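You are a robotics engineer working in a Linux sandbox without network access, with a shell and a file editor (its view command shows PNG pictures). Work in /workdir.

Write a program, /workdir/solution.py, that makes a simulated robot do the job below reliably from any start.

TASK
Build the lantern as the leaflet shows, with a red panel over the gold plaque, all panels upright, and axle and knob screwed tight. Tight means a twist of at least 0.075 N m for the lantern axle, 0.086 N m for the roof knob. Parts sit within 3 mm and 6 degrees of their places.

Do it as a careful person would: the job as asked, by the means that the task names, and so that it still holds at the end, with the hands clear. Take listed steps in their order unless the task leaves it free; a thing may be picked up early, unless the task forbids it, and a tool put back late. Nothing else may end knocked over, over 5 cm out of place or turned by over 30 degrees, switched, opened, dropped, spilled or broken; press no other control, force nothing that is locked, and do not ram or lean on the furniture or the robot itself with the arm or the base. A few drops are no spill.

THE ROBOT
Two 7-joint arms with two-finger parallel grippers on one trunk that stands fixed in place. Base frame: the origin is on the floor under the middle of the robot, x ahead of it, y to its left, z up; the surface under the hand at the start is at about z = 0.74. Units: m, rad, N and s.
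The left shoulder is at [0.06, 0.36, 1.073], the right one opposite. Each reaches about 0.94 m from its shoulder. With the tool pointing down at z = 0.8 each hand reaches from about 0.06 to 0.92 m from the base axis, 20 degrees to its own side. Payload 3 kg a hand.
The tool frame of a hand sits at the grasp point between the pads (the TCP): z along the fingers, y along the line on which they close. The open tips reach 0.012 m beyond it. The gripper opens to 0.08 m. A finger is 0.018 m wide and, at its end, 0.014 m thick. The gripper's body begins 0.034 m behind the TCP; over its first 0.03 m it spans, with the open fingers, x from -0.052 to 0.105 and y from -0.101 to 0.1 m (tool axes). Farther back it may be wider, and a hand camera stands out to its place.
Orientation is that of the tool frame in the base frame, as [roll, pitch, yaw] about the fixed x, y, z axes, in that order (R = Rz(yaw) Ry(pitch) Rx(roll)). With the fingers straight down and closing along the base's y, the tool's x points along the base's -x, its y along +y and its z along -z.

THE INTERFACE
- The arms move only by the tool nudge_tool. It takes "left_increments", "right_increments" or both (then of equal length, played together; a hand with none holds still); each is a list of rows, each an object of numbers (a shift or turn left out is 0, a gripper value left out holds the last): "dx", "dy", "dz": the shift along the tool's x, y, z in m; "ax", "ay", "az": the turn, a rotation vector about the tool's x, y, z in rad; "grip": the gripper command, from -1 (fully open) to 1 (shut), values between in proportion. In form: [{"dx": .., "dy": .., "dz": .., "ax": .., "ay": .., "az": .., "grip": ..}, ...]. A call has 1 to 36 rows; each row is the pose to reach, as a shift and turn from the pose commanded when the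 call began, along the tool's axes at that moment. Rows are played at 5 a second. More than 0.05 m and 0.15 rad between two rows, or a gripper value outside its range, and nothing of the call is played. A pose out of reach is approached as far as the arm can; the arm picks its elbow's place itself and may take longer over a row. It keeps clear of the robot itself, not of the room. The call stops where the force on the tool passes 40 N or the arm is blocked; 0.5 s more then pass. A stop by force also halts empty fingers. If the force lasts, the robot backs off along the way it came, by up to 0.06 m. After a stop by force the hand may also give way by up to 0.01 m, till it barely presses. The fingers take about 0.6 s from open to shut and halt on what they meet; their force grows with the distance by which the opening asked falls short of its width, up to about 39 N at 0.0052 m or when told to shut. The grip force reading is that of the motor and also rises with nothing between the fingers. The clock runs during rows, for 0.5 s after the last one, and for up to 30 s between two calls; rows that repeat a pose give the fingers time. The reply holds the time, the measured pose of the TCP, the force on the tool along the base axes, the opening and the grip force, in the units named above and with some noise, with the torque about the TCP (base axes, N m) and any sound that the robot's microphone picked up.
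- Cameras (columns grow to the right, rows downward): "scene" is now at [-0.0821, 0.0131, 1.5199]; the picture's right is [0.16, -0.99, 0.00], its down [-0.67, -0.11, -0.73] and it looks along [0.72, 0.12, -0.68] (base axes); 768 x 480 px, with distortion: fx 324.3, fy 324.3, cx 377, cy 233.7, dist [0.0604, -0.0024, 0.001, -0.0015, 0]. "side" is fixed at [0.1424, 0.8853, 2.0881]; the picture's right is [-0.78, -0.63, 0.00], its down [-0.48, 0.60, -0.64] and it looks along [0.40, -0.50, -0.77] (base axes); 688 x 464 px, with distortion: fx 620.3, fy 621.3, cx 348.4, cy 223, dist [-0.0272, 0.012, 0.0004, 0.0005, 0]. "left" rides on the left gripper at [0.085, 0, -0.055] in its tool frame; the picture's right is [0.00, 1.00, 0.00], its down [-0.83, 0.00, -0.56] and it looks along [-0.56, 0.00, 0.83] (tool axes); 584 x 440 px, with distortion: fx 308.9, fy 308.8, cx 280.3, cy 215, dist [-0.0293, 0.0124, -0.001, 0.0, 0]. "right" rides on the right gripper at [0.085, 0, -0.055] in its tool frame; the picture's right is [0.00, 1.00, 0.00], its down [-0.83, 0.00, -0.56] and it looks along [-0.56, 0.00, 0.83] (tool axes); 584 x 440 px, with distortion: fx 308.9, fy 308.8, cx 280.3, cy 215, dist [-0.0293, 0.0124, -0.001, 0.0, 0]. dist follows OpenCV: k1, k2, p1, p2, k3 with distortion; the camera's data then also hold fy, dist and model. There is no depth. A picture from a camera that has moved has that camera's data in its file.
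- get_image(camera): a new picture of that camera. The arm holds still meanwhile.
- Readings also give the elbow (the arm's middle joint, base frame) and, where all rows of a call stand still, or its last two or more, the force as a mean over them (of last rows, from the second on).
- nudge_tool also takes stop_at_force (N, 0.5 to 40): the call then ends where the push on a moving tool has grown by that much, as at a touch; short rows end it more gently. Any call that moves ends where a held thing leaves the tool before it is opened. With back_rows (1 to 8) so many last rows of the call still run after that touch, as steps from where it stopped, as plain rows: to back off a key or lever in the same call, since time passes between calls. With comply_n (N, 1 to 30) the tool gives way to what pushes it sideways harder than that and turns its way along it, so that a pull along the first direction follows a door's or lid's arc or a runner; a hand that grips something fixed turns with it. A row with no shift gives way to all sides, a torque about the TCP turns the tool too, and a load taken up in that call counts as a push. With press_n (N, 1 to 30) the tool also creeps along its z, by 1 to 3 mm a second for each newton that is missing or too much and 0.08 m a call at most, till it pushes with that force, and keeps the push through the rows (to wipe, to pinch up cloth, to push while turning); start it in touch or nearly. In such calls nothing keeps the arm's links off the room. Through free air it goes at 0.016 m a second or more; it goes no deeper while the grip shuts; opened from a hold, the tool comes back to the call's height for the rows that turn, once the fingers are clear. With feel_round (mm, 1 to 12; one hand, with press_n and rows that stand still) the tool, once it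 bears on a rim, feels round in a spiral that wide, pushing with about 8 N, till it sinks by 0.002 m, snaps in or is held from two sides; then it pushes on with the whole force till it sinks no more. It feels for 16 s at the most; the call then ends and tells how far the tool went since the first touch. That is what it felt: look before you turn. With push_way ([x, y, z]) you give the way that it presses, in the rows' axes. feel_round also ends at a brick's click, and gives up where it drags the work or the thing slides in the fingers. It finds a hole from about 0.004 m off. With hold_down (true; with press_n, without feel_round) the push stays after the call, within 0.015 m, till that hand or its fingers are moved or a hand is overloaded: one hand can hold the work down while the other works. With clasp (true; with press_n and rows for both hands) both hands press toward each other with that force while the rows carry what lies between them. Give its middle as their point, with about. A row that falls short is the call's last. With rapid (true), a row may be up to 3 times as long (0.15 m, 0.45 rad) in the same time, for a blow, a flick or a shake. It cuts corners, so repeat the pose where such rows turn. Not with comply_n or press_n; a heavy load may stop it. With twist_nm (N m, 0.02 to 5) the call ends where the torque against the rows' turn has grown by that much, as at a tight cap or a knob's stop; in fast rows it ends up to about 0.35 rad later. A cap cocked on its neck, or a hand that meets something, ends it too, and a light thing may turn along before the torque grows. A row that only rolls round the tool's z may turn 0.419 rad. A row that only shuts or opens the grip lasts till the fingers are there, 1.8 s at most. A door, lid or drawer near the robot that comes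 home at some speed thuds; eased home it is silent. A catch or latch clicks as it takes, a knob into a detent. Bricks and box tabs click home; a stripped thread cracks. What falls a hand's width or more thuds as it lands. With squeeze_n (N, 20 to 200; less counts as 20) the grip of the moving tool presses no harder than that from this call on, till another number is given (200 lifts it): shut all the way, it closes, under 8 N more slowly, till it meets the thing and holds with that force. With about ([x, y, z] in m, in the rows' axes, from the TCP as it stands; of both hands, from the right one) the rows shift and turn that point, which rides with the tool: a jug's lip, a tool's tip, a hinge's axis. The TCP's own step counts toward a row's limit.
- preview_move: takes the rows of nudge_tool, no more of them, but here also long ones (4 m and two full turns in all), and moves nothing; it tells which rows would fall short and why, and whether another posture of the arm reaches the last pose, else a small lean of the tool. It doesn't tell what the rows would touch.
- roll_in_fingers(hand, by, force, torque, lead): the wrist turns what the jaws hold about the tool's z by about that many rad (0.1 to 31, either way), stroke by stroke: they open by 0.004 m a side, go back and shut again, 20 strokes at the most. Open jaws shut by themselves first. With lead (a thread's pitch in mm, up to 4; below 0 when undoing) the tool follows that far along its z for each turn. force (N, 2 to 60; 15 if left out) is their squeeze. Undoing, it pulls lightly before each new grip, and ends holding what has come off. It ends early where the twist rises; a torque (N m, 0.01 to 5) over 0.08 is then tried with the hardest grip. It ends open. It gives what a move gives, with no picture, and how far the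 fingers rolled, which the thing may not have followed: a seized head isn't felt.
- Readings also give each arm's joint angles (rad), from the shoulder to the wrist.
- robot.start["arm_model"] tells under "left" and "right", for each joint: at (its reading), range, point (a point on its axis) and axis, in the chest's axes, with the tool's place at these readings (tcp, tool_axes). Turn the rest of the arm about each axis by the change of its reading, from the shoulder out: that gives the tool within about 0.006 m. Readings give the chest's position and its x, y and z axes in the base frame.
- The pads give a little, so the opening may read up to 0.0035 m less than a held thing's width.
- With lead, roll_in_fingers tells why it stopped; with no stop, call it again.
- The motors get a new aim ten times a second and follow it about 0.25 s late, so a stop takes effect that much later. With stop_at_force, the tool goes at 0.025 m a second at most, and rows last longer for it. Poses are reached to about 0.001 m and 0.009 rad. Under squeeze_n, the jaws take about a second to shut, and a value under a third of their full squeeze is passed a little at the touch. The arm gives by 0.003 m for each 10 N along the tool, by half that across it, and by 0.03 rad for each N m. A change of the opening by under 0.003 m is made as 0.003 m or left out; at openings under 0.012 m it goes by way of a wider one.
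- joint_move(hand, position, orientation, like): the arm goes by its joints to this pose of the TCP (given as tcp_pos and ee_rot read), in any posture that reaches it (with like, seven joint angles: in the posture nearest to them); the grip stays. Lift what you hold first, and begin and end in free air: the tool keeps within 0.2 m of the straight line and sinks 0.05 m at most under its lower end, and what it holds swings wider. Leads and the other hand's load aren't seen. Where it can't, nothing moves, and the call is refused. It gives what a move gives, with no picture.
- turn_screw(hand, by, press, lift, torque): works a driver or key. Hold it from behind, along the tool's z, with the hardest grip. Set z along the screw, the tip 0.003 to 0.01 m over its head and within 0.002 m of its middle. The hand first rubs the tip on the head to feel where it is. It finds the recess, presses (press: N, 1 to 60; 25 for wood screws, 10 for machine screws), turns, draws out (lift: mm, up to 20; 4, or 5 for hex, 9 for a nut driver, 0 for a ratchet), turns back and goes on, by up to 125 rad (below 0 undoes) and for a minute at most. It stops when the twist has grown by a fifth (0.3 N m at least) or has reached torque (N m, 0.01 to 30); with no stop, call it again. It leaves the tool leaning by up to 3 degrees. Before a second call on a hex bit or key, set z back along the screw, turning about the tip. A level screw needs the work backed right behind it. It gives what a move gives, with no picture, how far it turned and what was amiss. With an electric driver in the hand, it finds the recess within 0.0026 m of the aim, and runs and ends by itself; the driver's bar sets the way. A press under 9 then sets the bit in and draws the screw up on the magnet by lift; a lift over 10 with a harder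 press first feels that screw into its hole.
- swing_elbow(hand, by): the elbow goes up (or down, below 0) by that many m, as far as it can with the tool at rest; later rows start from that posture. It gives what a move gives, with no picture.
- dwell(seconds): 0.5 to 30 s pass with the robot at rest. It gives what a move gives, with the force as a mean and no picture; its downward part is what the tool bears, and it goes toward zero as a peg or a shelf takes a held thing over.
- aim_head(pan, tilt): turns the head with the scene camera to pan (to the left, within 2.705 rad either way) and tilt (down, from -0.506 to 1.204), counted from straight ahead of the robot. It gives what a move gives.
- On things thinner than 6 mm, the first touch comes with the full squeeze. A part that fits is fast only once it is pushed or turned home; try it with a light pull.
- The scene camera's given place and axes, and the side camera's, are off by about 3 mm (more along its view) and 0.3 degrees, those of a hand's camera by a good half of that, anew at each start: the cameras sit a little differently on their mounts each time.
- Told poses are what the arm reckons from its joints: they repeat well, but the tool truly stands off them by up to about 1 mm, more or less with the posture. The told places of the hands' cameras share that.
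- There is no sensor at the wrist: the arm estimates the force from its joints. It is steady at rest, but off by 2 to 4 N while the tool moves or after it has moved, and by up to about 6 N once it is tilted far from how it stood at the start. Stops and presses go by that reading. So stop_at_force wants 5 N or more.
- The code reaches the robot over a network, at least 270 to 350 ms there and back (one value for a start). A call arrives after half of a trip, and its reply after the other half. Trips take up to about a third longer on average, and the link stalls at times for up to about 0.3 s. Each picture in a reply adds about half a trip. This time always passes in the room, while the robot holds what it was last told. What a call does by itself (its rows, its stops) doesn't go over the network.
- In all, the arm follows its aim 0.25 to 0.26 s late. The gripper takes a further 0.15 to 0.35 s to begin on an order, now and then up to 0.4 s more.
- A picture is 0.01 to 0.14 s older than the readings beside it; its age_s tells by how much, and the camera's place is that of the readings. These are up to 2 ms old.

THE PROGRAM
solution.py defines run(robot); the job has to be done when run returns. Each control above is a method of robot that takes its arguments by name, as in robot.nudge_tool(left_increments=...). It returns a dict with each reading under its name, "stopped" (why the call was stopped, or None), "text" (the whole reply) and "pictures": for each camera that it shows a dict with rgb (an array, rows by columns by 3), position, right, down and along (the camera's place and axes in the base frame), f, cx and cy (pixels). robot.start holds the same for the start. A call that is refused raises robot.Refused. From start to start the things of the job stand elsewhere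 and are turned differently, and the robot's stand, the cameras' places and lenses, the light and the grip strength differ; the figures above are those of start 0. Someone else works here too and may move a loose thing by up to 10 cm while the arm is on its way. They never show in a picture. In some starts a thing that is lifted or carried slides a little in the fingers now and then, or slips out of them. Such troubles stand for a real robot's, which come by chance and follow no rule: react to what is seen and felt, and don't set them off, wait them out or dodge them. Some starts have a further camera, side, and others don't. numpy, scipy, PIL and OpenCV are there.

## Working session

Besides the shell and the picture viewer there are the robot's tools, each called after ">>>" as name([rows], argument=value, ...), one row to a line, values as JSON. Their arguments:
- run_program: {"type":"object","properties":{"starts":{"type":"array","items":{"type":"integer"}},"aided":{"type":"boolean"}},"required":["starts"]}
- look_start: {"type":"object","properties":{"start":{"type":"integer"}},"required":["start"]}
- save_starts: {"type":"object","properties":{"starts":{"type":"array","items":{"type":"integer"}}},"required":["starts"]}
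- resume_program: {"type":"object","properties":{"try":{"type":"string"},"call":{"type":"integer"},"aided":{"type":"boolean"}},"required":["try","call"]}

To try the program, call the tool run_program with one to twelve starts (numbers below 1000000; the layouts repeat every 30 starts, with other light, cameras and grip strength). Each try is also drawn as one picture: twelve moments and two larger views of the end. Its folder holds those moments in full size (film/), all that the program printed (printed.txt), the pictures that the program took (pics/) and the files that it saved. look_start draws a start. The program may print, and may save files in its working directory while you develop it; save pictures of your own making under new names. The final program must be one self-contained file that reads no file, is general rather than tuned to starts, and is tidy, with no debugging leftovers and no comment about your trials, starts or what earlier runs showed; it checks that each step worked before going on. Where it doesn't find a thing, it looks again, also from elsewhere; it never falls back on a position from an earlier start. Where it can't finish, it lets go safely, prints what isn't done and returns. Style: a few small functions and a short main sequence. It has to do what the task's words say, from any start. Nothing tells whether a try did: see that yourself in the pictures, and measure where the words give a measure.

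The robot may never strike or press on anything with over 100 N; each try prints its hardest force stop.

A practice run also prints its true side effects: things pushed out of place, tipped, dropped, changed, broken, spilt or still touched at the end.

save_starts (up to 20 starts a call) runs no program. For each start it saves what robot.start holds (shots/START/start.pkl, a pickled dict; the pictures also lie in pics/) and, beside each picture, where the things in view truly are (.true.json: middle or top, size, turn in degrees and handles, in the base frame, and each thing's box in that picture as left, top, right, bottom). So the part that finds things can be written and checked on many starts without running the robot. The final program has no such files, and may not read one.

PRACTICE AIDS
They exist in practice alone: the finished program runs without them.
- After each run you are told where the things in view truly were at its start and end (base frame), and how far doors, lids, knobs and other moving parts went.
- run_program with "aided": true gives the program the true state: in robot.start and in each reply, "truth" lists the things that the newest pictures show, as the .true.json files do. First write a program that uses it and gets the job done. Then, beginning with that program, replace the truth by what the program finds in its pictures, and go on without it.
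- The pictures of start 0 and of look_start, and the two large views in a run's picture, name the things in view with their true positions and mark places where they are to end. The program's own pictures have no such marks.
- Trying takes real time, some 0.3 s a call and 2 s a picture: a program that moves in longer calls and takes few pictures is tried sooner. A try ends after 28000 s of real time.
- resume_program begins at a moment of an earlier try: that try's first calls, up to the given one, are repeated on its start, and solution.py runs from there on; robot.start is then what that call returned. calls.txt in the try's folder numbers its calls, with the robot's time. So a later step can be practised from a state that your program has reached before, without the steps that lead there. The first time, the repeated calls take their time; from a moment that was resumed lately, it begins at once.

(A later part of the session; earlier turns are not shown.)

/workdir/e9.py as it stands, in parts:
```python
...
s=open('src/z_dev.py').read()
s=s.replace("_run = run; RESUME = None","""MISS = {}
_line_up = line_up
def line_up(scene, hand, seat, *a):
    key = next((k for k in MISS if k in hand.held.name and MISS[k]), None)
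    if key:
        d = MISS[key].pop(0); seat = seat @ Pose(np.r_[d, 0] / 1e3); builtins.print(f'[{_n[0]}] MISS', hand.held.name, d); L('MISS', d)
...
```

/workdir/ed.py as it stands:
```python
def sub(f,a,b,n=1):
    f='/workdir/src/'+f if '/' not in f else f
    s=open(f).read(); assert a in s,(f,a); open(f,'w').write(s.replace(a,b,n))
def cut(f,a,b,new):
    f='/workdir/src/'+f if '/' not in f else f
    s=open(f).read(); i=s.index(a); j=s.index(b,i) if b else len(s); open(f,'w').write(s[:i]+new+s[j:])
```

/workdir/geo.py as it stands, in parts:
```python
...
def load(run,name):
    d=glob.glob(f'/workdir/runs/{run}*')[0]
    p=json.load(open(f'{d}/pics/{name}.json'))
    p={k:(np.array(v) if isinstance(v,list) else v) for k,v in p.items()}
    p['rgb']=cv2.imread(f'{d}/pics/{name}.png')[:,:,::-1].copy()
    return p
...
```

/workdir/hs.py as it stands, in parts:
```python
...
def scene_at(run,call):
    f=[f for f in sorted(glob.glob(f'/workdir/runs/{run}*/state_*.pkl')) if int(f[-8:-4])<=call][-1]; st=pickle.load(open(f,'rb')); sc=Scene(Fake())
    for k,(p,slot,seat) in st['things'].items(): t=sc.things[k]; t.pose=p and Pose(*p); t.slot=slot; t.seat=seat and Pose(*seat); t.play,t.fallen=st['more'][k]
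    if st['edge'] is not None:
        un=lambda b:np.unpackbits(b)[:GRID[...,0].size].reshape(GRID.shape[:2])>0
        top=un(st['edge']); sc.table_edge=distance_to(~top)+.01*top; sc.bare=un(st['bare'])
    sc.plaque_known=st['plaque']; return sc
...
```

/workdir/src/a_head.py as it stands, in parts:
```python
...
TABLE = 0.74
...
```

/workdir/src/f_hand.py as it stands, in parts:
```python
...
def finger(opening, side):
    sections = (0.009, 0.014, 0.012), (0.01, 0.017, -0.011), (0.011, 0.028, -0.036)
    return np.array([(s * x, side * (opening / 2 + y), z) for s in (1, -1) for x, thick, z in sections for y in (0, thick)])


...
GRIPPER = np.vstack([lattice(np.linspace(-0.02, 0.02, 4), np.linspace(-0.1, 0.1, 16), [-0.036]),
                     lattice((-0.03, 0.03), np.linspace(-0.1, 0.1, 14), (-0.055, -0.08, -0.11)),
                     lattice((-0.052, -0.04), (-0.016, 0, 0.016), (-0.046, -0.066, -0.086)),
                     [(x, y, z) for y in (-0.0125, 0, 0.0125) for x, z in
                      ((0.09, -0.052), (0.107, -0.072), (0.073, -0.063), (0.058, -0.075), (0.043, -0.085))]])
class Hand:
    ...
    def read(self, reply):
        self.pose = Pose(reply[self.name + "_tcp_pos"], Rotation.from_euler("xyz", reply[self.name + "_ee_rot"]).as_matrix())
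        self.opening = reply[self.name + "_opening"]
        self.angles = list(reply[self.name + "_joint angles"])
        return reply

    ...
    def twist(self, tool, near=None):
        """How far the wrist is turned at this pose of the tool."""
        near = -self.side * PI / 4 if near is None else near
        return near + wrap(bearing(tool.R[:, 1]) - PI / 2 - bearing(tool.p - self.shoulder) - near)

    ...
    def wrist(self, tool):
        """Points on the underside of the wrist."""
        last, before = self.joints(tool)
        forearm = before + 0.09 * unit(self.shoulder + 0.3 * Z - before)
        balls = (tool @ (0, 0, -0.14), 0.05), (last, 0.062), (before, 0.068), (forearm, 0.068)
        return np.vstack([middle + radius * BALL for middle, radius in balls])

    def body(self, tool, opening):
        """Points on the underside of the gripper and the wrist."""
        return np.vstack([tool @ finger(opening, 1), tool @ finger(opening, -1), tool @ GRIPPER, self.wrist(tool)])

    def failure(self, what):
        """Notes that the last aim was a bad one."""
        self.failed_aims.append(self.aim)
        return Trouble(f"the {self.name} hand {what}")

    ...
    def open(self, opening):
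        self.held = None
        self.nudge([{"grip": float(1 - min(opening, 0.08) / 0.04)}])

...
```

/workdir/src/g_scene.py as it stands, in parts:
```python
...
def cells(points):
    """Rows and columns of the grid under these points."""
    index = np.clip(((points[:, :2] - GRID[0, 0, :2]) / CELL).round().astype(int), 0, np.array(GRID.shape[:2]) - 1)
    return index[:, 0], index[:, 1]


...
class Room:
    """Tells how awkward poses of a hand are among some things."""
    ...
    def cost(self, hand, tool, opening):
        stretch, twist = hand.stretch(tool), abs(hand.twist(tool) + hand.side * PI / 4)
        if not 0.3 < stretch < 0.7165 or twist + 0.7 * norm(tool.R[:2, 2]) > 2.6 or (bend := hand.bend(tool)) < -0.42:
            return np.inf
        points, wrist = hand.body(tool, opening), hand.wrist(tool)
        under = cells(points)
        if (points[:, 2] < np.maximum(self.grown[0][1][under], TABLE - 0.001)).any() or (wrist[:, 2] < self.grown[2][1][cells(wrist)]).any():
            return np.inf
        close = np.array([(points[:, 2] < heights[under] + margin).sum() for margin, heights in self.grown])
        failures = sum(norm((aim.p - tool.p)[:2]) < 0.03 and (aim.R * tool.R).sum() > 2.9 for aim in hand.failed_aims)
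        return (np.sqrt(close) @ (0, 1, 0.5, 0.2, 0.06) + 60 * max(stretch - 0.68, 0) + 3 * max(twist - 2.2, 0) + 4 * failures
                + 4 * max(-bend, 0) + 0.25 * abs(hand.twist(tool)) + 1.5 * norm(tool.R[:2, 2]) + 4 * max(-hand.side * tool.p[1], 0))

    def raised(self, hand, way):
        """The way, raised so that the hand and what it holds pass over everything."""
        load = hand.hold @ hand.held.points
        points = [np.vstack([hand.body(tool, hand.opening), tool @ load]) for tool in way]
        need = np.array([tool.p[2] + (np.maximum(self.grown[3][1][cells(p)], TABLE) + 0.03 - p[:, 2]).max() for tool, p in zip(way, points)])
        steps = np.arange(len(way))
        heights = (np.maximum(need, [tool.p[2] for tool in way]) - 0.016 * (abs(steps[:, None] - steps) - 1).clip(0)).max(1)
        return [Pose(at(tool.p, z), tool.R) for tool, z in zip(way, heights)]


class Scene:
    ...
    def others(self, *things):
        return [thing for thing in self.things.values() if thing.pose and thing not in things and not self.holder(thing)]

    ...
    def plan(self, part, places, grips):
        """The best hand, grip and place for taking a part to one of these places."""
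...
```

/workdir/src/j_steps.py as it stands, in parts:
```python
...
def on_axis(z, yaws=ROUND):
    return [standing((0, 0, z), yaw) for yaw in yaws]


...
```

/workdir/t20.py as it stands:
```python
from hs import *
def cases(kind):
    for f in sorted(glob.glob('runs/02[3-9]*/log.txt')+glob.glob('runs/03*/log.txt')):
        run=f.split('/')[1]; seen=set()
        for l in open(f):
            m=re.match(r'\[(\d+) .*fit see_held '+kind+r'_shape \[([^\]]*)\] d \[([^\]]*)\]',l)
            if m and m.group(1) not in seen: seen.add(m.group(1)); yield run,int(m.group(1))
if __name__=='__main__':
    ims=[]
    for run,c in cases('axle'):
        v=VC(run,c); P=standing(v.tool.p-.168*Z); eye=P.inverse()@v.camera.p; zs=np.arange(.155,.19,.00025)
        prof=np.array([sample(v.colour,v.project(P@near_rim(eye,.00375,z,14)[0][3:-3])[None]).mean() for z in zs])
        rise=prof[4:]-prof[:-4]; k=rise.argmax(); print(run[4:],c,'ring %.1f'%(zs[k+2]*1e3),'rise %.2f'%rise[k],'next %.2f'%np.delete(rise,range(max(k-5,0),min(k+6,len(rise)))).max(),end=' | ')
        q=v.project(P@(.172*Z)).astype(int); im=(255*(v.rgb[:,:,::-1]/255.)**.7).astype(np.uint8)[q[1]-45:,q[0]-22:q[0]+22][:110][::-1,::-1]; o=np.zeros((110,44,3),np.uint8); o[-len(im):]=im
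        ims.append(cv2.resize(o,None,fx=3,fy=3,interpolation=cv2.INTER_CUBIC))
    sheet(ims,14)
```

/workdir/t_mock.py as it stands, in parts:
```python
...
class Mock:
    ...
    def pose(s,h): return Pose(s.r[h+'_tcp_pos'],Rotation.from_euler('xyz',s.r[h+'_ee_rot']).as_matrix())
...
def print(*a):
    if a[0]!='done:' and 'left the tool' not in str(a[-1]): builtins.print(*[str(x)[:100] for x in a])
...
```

View /workdir/tmp/a.png

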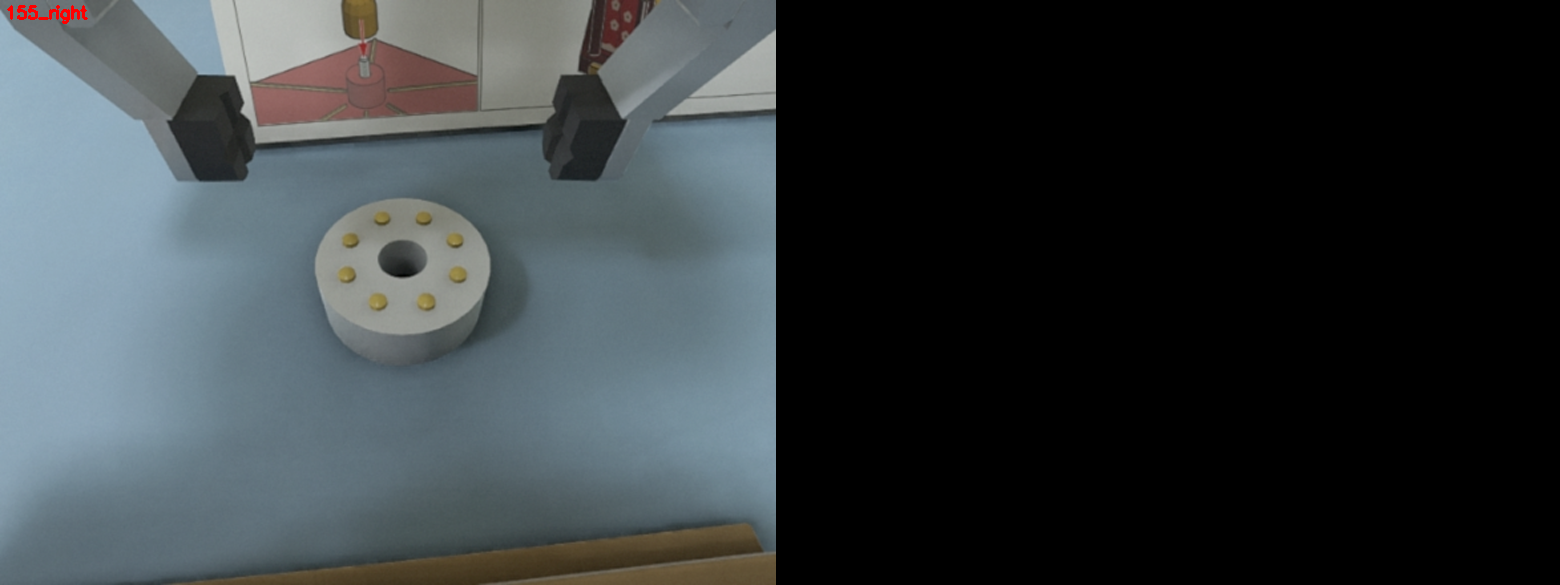

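```bash
cd /workdir && python - <<'EOF'
from ed import *
cut('f_hand.py',"    def body(self, tool, opening):","    def failure(",'''    def body(self, tool, opening):
        """Points on the underside of the fingers, the gripper and the wrist."""
        return [tool @ np.vstack([finger(opening, 1), finger(opening, -1)]), tool @ GRIPPER, self.wrist(tool)]

''')
cut('g_scene.py',"        points, wrist = hand.body(tool, opening)","        close = np.array(",'''        parts = hand.body(tool, opening)
        if any((part[:, 2] < np.maximum(heights[cells(part)], TABLE - 0.001)).any() for part, (_, heights) in zip(parts, self.grown)):
            return np.inf
        points = np.vstack(parts)
        under = cells(points)
''')
sub('g_scene.py',"np.vstack([hand.body(tool, hand.opening), tool @ load])","np.vstack([*hand.body(tool, hand.opening), tool @ load])")
EOF
cat > t62.py <<'EOF'
from cs import *
sc=scene_at('033_start185',124); part=sc.things['lamp']; room=Room(sc.others(part))
for h in sc.hands:
    print(h.name,[round(room.cost(h,part.pose@g,g.opening),1) for g in part.grips])
h,g,p=sc.plan(part,[sc.base.pose@s for s in on_axis(.169)],part.grips); print(h.name,h.twist(part.pose@g),(part.pose@g).R[:,2])
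EOF
python t62.py; cat t_mock.py | head -70
```

```text
left [inf, inf, inf, inf, inf, inf, inf, inf, inf, inf, inf, inf, inf, inf, inf, inf, inf, inf, inf, inf, inf, inf, inf, inf, inf, inf, inf, inf, inf, inf, inf, inf, inf, inf, inf, inf, inf, inf, inf, inf, inf, inf, inf, inf, inf, inf, inf, inf]
right [inf, inf, inf, inf, inf, inf, inf, inf, inf, inf, np.float64(5.0), inf, inf, inf, inf, inf, inf, inf, inf, inf, inf, inf, inf, inf, inf, inf, inf, inf, inf, inf, inf, inf, inf, inf, inf, inf, inf, inf, inf, inf, inf, inf, inf, inf, inf, inf, inf, inf]
right 2.28673994268736 [-0.  0. -1.]
# kinematic mock: catches python errors and counts rows.  t_mock.py DROP_RATE N...
import sys; RATE=float(sys.argv.pop(1))
src=open('t_plan.py').read().split("def P(")[0]; exec(src)
import inspect, builtins, collections
MOST=99; TRUE={}; STAT=collections.Counter()
def where(): return [f.function for f in inspect.stack()[3:9]]
class Mock:
    class Refused(Exception): pass
    def __init__(s,n):
        s.start=pickle.load(open(f'shots/{n}/start.pkl','rb')); s.r=dict(s.start); s.t=0; s.n=0; s.pics=0; s.dice=np.random.default_rng(n)
        s.mount={h:s.pose(h).inverse()@View(s.start['pictures'][h]).camera for h in('left','right')}
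    def pose(s,h): return Pose(s.r[h+'_tcp_pos'],Rotation.from_euler('xyz',s.r[h+'_ee_rot']).as_matrix())
    def get_image(s,camera):
        p=dict(s.start['pictures'][camera]); s.pics+=1
        if camera in s.mount: c=s.pose(camera)@s.mount[camera]; p.update(position=c.p,right=c.R[:,0],down=c.R[:,1],along=c.R[:,2])
        return dict(s.r,pictures={camera:p})
    def dwell(s,seconds): s.t+=seconds; return dict(s.r,stopped=None)
    def nudge_tool(s,**k):
        h='left' if 'left_increments' in k else 'right'; rows=k[h+'_increments']; P0=last=s.pose(h); assert 1<=len(rows)<=36; s.n+=1
        H=[x for x in SC.hands if x.name==h][0]; O=[x for x in SC.hands if x is not H][0]; w=H.side*H.angles[6]; dist=0; said=set(); st=inspect.stack(); fn=[f.function for f in st]
        hts=relief([t for t in SC.others(SC.busy) if t.name!='leaflet']); s.r['stopped']=None
        def say(k,*a):
            if k not in said: said.add(k); builtins.print('  ',k,h,*a,fn[3:9])
        for r in rows:
            P=P0@Pose([r.get(a,0) for a in('dx','dy','dz')],turn([r.get(a,0) for a in('ax','ay','az')]))
            assert norm(P.p-last.p)<=.05 and norm(rotvec(P.R@last.R.T))<=.15,(norm(P.p-last.p),norm(rotvec(P.R@last.R.T))); dist+=norm(P.p-last.p); last=P; w=H.twist(P,w)
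            if abs(w+H.side*PI/4)>2.86: say('wrist out',round(w,2))
            if H.bend(P)<-.52: say('bent',P.p,round(H.bend(P),2))
            if H.stretch(P)>.7194 and 'look_over' not in fn: say('stretched',P.p)
            if 'grip' in r: s.r[h+'_opening']=(1-r['grip'])*.04
            pts=H.body(P,s.r[h+'_opening'])
            if (pts[:,2]<hts[cells(pts)]-.002).any() and 'drag' not in fn: say('hits',P.p,[t.name for t in SC.others(SC.busy) if (pts[:,2]<relief([t])[cells(pts)]-.002).any()])
            gap=norm(pts[:,None]-O.body(O.pose,O.opening)).min()
            if gap<.012: say('hands meet',P.p,round(gap,3))
            if H.held and 'carry' in fn and s.dice.random()<RATE/25*.3**STAT[H.held.name] and STAT['drops']<MOST and not (H.held.name in('roof','lamp')):
                part=H.held; STAT[part.name]+=1; STAT['drops']+=1; gapm=distance_to(relief(SC.others(part))>0)
                for _ in range(1000):
                    mid=at(P.p+s.dice.normal(0,.06,3),TABLE); R=turn(s.dice.uniform(0,7)*Z)@turn(PI/2*X)@turn((s.dice.uniform(0,7) if 'panel' not in part.name else 0)*Z)
                    T=at_rest(part,Pose(mid,R)@Pose(-part.middle)); c=cells(T@part.points)
                    if gapm[c].min()>0 and SC.table_edge[c].min()>0: break
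                TRUE[part.name]=T; s.r[h+'_opening']=0; s.r['stopped']='the held thing left the tool'; builtins.print('  drop',part.name,mid.round(2)); break
        s.t+=.9+(dist/.025 if 'stop_at_force' in k else len(rows)/5)
        if st[3].function=='take' and st[2].function=='shut': s.r[h+'_opening']=st[3].frame.f_locals['grip'].width
        s.r[h+'_tcp_pos']=P.p; s.r[h+'_ee_rot']=Rotation.from_matrix(P.R).as_euler('xyz'); s.r[h+'_joint angles']=[0]*6+[w*H.side]
        if 'drag' in fn and 'touch' in fn: s.r['stopped']='changed by'; s.r[h+'_tcp_pos']=P.p+.012*Z; STAT['drags']+=1
        return dict(s.r)
    def joint_move(s,hand,position,orientation,like):
        s.t+=5; builtins.print('  joint_move',hand,np.round(position,2),where()); s.r[hand+'_tcp_pos']=position; s.r[hand+'_ee_rot']=orientation; s.r[hand+'_joint angles']=[0]*6+[like[6]]; return dict(s.r,stopped=None)
    def roll_in_fingers(s,**k): s.t+=k['by']*4; return dict(s.r,**{'fingers rolled':k['by']})
def see_lantern(*a): pass
def best_fit(views,shape,pose,*a,**k):
    fit(views,shape,pose,*a,reaches=(2,)); return pose,.8
def fit_knob(views,knob,middle): return (Pose(at(knob.pose.p,TABLE+.0122),turn(bearing(knob.pose.R[:,2])*Z)@LYING) if knob.pose.R[2,2]<.7 else standing(at(knob.pose.p,TABLE))),.8
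def fit_any_way(scene,views,part,poses,flips=0): return poses[0],.8
def hunt(views,clues,part,places):
    if part.name in TRUE: part.pose=TRUE.pop(part.name)
    return part.pose
def survey(scene,all_round=False):
    for hand,spot in sorted(zip(scene.hands,LOOKOUTS[0]),key=lambda m:abs(m[0].pose.p[1])-abs(m[1][1])): scene.cross(hand,hand.within_reach(Pose((*spot,1.12),down(0,.35))),None if hand.held else .08)
    return [h.look() for h in scene.hands]
STEPS=[(a,b,survey if 'finding' in a else c) for a,b,c in STEPS]
_S=Scene
def print(*a):
    if a[0]!='done:' and 'left the tool' not in str(a[-1]): builtins.print(*[str(x)[:100] for x in a])
for n in map(int,sys.argv[1:]):
    Scene=_S; SC=setup(n); m=Mock(n); SC.robot=m; STAT.clear()
    for h in SC.hands: h.robot=m
    Scene=lambda r:SC
    t=time.time(); run(m); print(n,'calls',m.n,'pics',m.pics,'sim time',round(m.t),'cpu',round(time.time()-t),'drops',STAT['drops'],'drags',STAT['drags'])
```

```bash
cd /workdir && sed -i 's/pts=H.body(P,s.r\[h+._opening.\])/pts=np.vstack(H.body(P,s.r[h+"_opening"]))/; s/O.body(O.pose,O.opening))/np.vstack(O.body(O.pose,O.opening)))/' t_mock.py && (timeout 560 python t_mock.py 0 $(seq 0 14) > tmp/m1.txt 2>&1 & timeout 560 python t_mock.py 0 $(seq 15 29) > tmp/m2.txt 2>&1; wait); cat tmp/m1.txt tmp/m2.txt | cut -c1-200
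```

```text
0 calls 225 pics 105 sim time 826 cpu 27 drops 0 drags 1
1 calls 229 pics 105 sim time 822 cpu 26 drops 0 drags 1
2 calls 219 pics 101 sim time 794 cpu 24 drops 0 drags 1
3 calls 218 pics 101 sim time 801 cpu 24 drops 0 drags 1
4 calls 199 pics 96 sim time 732 cpu 21 drops 0 drags 0
5 calls 217 pics 101 sim time 805 cpu 24 drops 0 drags 1
6 calls 230 pics 108 sim time 812 cpu 24 drops 0 drags 1
7 calls 223 pics 105 sim time 795 cpu 24 drops 0 drags 1
8 calls 235 pics 108 sim time 842 cpu 26 drops 0 drags 1
9 calls 234 pics 108 sim time 839 cpu 25 drops 0 drags 1
10 calls 222 pics 104 sim time 815 cpu 24 drops 0 drags 1
11 calls 225 pics 104 sim time 811 cpu 24 drops 0 drags 1
12 calls 216 pics 101 sim time 780 cpu 22 drops 0 drags 1
13 calls 228 pics 105 sim time 827 cpu 25 drops 0 drags 1
14 calls 236 pics 108 sim time 858 cpu 28 drops 0 drags 1
15 calls 233 pics 108 sim time 833 cpu 28 drops 0 drags 2
16 calls 232 pics 104 sim time 845 cpu 26 drops 0 drags 1
17 calls 225 pics 104 sim time 818 cpu 25 drops 0 drags 1
18 calls 230 pics 108 sim time 831 cpu 25 drops 0 drags 1
19 calls 237 pics 109 sim time 863 cpu 27 drops 0 drags 2
20 calls 222 pics 105 sim time 790 cpu 23 drops 0 drags 1
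21 calls 215 pics 101 sim time 790 cpu 23 drops 0 drags 1
22 calls 225 pics 104 sim time 829 cpu 25 drops 0 drags 1
23 calls 226 pics 104 sim time 818 cpu 25 drops 0 drags 1
24 calls 227 pics 105 sim time 818 cpu 24 drops 0 drags 1
25 calls 223 pics 105 sim time 793 cpu 23 drops 0 drags 1
26 calls 234 pics 108 sim time 840 cpu 25 drops 0 drags 1
27 calls 224 pics 104 sim time 832 cpu 25 drops 0 drags 1
28 calls 217 pics 101 sim time 793 cpu 24 drops 0 drags 1
29 calls 213 pics 101 sim time 778 cpu 24 drops 0 drags 1
```

```bash
cd /workdir && cat > t64.py <<'EOF'
import glob,pickle,sys,numpy as np
np.set_printoptions(precision=2,suppress=True)
def ns(d):
    g={}
    for f in sorted(glob.glob(f'/workdir/{d}/[a-y]_*.py')): exec(compile(open(f).read(),f,'exec'),g)
    return g
A,B=ns('src_v10'),ns('src')
class F:
    def __init__(s,n): s.start=pickle.load(open(f'shots/{n}/start.pkl','rb'))
E=np.array([[g['Hand'](F(n),h).camera_error*1e3 for g in (A,B)] for n in range(30) for h in ('left','right')])
print('old',E[:,0].mean(0),E[:,0].std(0),'new',E[:,1].mean(0),E[:,1].std(0),'diff',(E[:,1]-E[:,0]).mean(0),(E[:,1]-E[:,0]).std(0),abs(E[:,1]-E[:,0]).max(0))
EOF
python t64.py; ls t*.py | tr '\n' ' '; head -30 t43.py; head -20 t30.py t27.py
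```

```text
old [-0.03 -0.07  0.08] [1.26 1.24 2.25] new [-0.03  0.07  0.39] [1.26 1.24 2.21] diff [0.01 0.14 0.32] [0.01 0.05 0.1 ] [0.09 0.25 0.56]
t1.py t10.py t11.py t12.py t13.py t14.py t15.py t16.py t17.py t18.py t19.py t2.py t20.py t21.py t22.py t23.py t24.py t25.py t26.py t27.py t28.py t29.py t3.py t30.py t31.py t32.py t33.py t4.py t40.py t41.py t42.py t43.py t44.py t45.py t46.py t47.py t48.py t49.py t5.py t50.py t51.py t52.py t53.py t54.py t55.py t56.py t57.py t58.py t59.py t6.py t60.py t61.py t62.py t63.py t64.py t7.py t8.py t9.py t_mock.py t_plan.py t_search.py from cs import *
for kind in sys.argv[1:]:
    G=seen_groups(kind); print(kind,len(G),'share new %.2f old %.2f'%(np.mean([g[3] for g in G]),np.mean([g[4] for g in G])))
    G=[g[:3] for g in G]
    if kind=='post':
        def sh(eye,k):
            parts = flanks(eye, k[0], 0.014, 0.13, 24, LIGHTER) + [near_rim(eye, k[0], k[5], 8, LIGHTER)]
            for groove in SIXTHS[::2]:
                ends, inner = (groove + 0.45, groove + 1.644), k[3] * heading(groove + PI / 3) + k[4] * Z
                parts += [arc(k[1], k[4], 5, ANY, *ends)] + [edge(inner, at(k[1] * heading(a), k[4]), 3) for a in ends]
                for s in (1, -1):
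                    lip = k[0] * heading(groove + s * k[2])
                    if unit(eye[:2]) @ unit(heading(groove + s * .244)[:2]) > 0.4: parts.append(edge(lip + 0.014 * Z, lip + 0.127 * Z, 12, s * LIGHTER))
            return parts
        gfit(G,sh,[.0116,.0108,.244,.0054,.139,.012],[.001,.001,.05,.001,.0002,.001])
    if kind=='lamp': gfit(G,lambda eye,k:flanks(eye,k[0],0,.02,5)+[near_rim(eye,k[0],0,16),far_rim(eye,k[0],k[1],20),near_rim(eye,k[0],k[1],10),arc(k[2],k[1],12,LIGHTER)],[.027,.0203,.0075],[.001]*3)
    if kind=='drum': gfit(G,lambda eye,k:[near_rim(eye,k[0],z,14,s*GOLDEN) for z,s in((0,-1),(k[1],1),(k[2],-1),(k[3],1))]+flanks(eye,k[0],.005,.064,10)+[far_rim(eye,k[0],k[3],14)],[.0287,.005,.0644,.07],[.001]*4)
    if kind=='panel': gfit(G,lambda eye,k:silhouette(eye,box(k[0],k[1],0,k[2]),.004,ANY),[.0375,.0025,.123],[.001]*3)
    if kind=='roof':
        def sh(eye,k):
            ribs=[edge(at(0.025*heading(a),k[0])+side,at(0.1*heading(a),k[1])+side,8,-s*REDDER) for a in SIXTHS for s in(1,-1) for side in [s*k[2]*heading(a+PI/2)]]
            return ribs+outline(ring(k[3],k[4],6),12,-REDDER)+[arc(k[5],k[7],10,LIGHTER),arc(k[6],k[7],20)]
        gfit(G,sh,[.033,.0163,.0019,.1117,.0127,.0042,.015,.055],[.001]*8)
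    if kind=='axle':
        def sh(eye,k):
            shoulder=[arc(k[0],0.041,6,ANY,bearing(eye)+first,bearing(eye)+first+0.75) for first in(1.6,-2.35)]
            return shoulder+flanks(eye,k[0],0.012,0.04,4)+flanks(eye,k[1],0.045,0.185,16)+[far_rim(eye,k[2],k[3],14)]
        gfit(G,sh,[.0068,.00375,.0028,.1875],[.001]*4)
==> t30.py <==
from hs import *
def roof_calls(run):
    out=[]
    for l in open(f'runs/{run}/log.txt'):
        if 'height_over_seat roof_shape' in l: out.append(int(l[1:l.index(' ')]))
    return sorted(set(out))
import os
for run in sorted(os.listdir('runs')):
    if not os.path.exists(f'runs/{run}/log.txt') or run<'024': continue
    for c in roof_calls(run)[:1]:
        try: sc=scene_at(run,c+1)
        except Exception as e: print(run,'no state',e); continue
        roof=sc.things['roof']
        if not roof.seat: continue
        seat=sc.base.pose@roof.seat; v=VC(run,c); v=fingers(v,.045)
        for tilt_ in (.004,.02):
            tries=[best_fit([v],roof.shape,seat.shifted(z*Z),(.001,.001,.003,tilt_,tilt_,.02)) for z in (0,.008,.016)]
            pose,share=max(tries,key=lambda r:r[1]); b=roof.bodies[0]
            print(run,c,tilt_,'h %.1f'%(1e3*(pose.p-seat.p)[2]),'rim %.1f'%(1e3*((pose@b)[:,2].max()-(seat@b)[:,2].max())),(1e3*rotvec(pose.R@seat.R.T)).round(),'share %.2f'%share)

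==> t27.py <==
from t20 import *
class H: pass
old=axle_shape
def seq(x):
    run,c,(z,n),dz,pv=x; h=H(); h.held=all_things()['axle']; h.hold=Pose((0,0,0),turn(pv*Y))@Grip((0,0,.168+dz),down(0),0).inverse()
    h.held.shape=(lambda e:old(e)+[arc(.00375,z,n,LIGHTER,bearing(e)-1,bearing(e)+1)]) if n else old
    v=VC(run,c); h.pose=v.tool; see_held(h,v); return h.hold.p[0]*1e3,(h.hold.p[2]-.168)*1e3
if __name__=='__main__':
    from multiprocessing import Pool
    C=list(cases('axle')); V_=[(.041,0),(.041,8),(.041,14),(.043,14),(.039,14)]; P=((0,0),(.004,0),(-.004,0),(0,.03),(0,-.03))
    R=np.array(Pool(4).map(seq,[(r,c,k,dz,pv) for r,c in C for k in V_ for dz,pv in P])).reshape(len(C),len(V_),len(P),2)
    for (r,c),a in zip(C,R): print(r[9:],c,*['| %.1f±%.1f z %.1f±%.1f'%(b[0,0],b[:,0].std(),b[0,1],b[:,1].std()) for b in a])
    print(R.std(2).mean(0).round(2))
```

```bash
cd /workdir && ls && wc -l src/*.py && cat build.py
```

```text
build.py
cs.py
dv.py
e.py
e9.py
ed.py
exp1.py
exp2.py
explib.py
geo.py
hs.py
l
lg.py
m.py
pics
runs
shots
solution.py
src
src_v10
src_v5
src_v6
src_v7
src_v8
src_v9
start0
t1.py
t10.py
t11.py
t12.py
t13.py
t14.py
t15.py
t16.py
t17.py
t18.py
t19.py
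t2.py
t20.py
t21.py
t22.py
t23.py
t24.py
t25.py
t26.py
t27.py
t28.py
t29.py
t3.py
t30.py
t31.py
t32.py
t33.py
t4.py
t40.py
t41.py
t42.py
t43.py
t44.py
t45.py
t46.py
t47.py
t48.py
t49.py
t5.py
t50.py
t51.py
t52.py
t53.py
t54.py
t55.py
t56.py
t57.py
t58.py
t59.py
t6.py
t60.py
t61.py
t62.py
t63.py
t64.py
t7.py
t8.py
t9.py
t_mock.py
t_plan.py
t_search.py
tmp
vw.py
  116 src/a_head.py
  107 src/c_view.py
  164 src/d_models.py
  146 src/e_search.py
  183 src/f_hand.py
  201 src/g_scene.py
  254 src/h_look.py
  280 src/i_handle.py
  139 src/j_steps.py
   86 src/k_main.py
  105 src/z_dev.py
 1781 total
# build.py [dev [RUN CALL] [NAME=VALUE ...]]
import glob,sys
s=''.join(open(f).read() for f in sorted(glob.glob('/workdir/src/[a-y]_*.py')))
a=[x for x in sys.argv if '=' not in x]
if 'dev' in a: s+='\n\n'+open('/workdir/src/z_dev.py').read()+''.join(x+'\n' for x in sys.argv if '=' in x)
if len(a)>3: s+=f"RESUME = {open(glob.glob(f'/workdir/runs/{a[2]}*/state_{int(a[3]):04d}.pkl')[0],'rb').read()!r}\n"
open('/workdir/solution.py','w').write(s); compile(s,'s','exec'); print(len(s.split('\n')),'lines')
```

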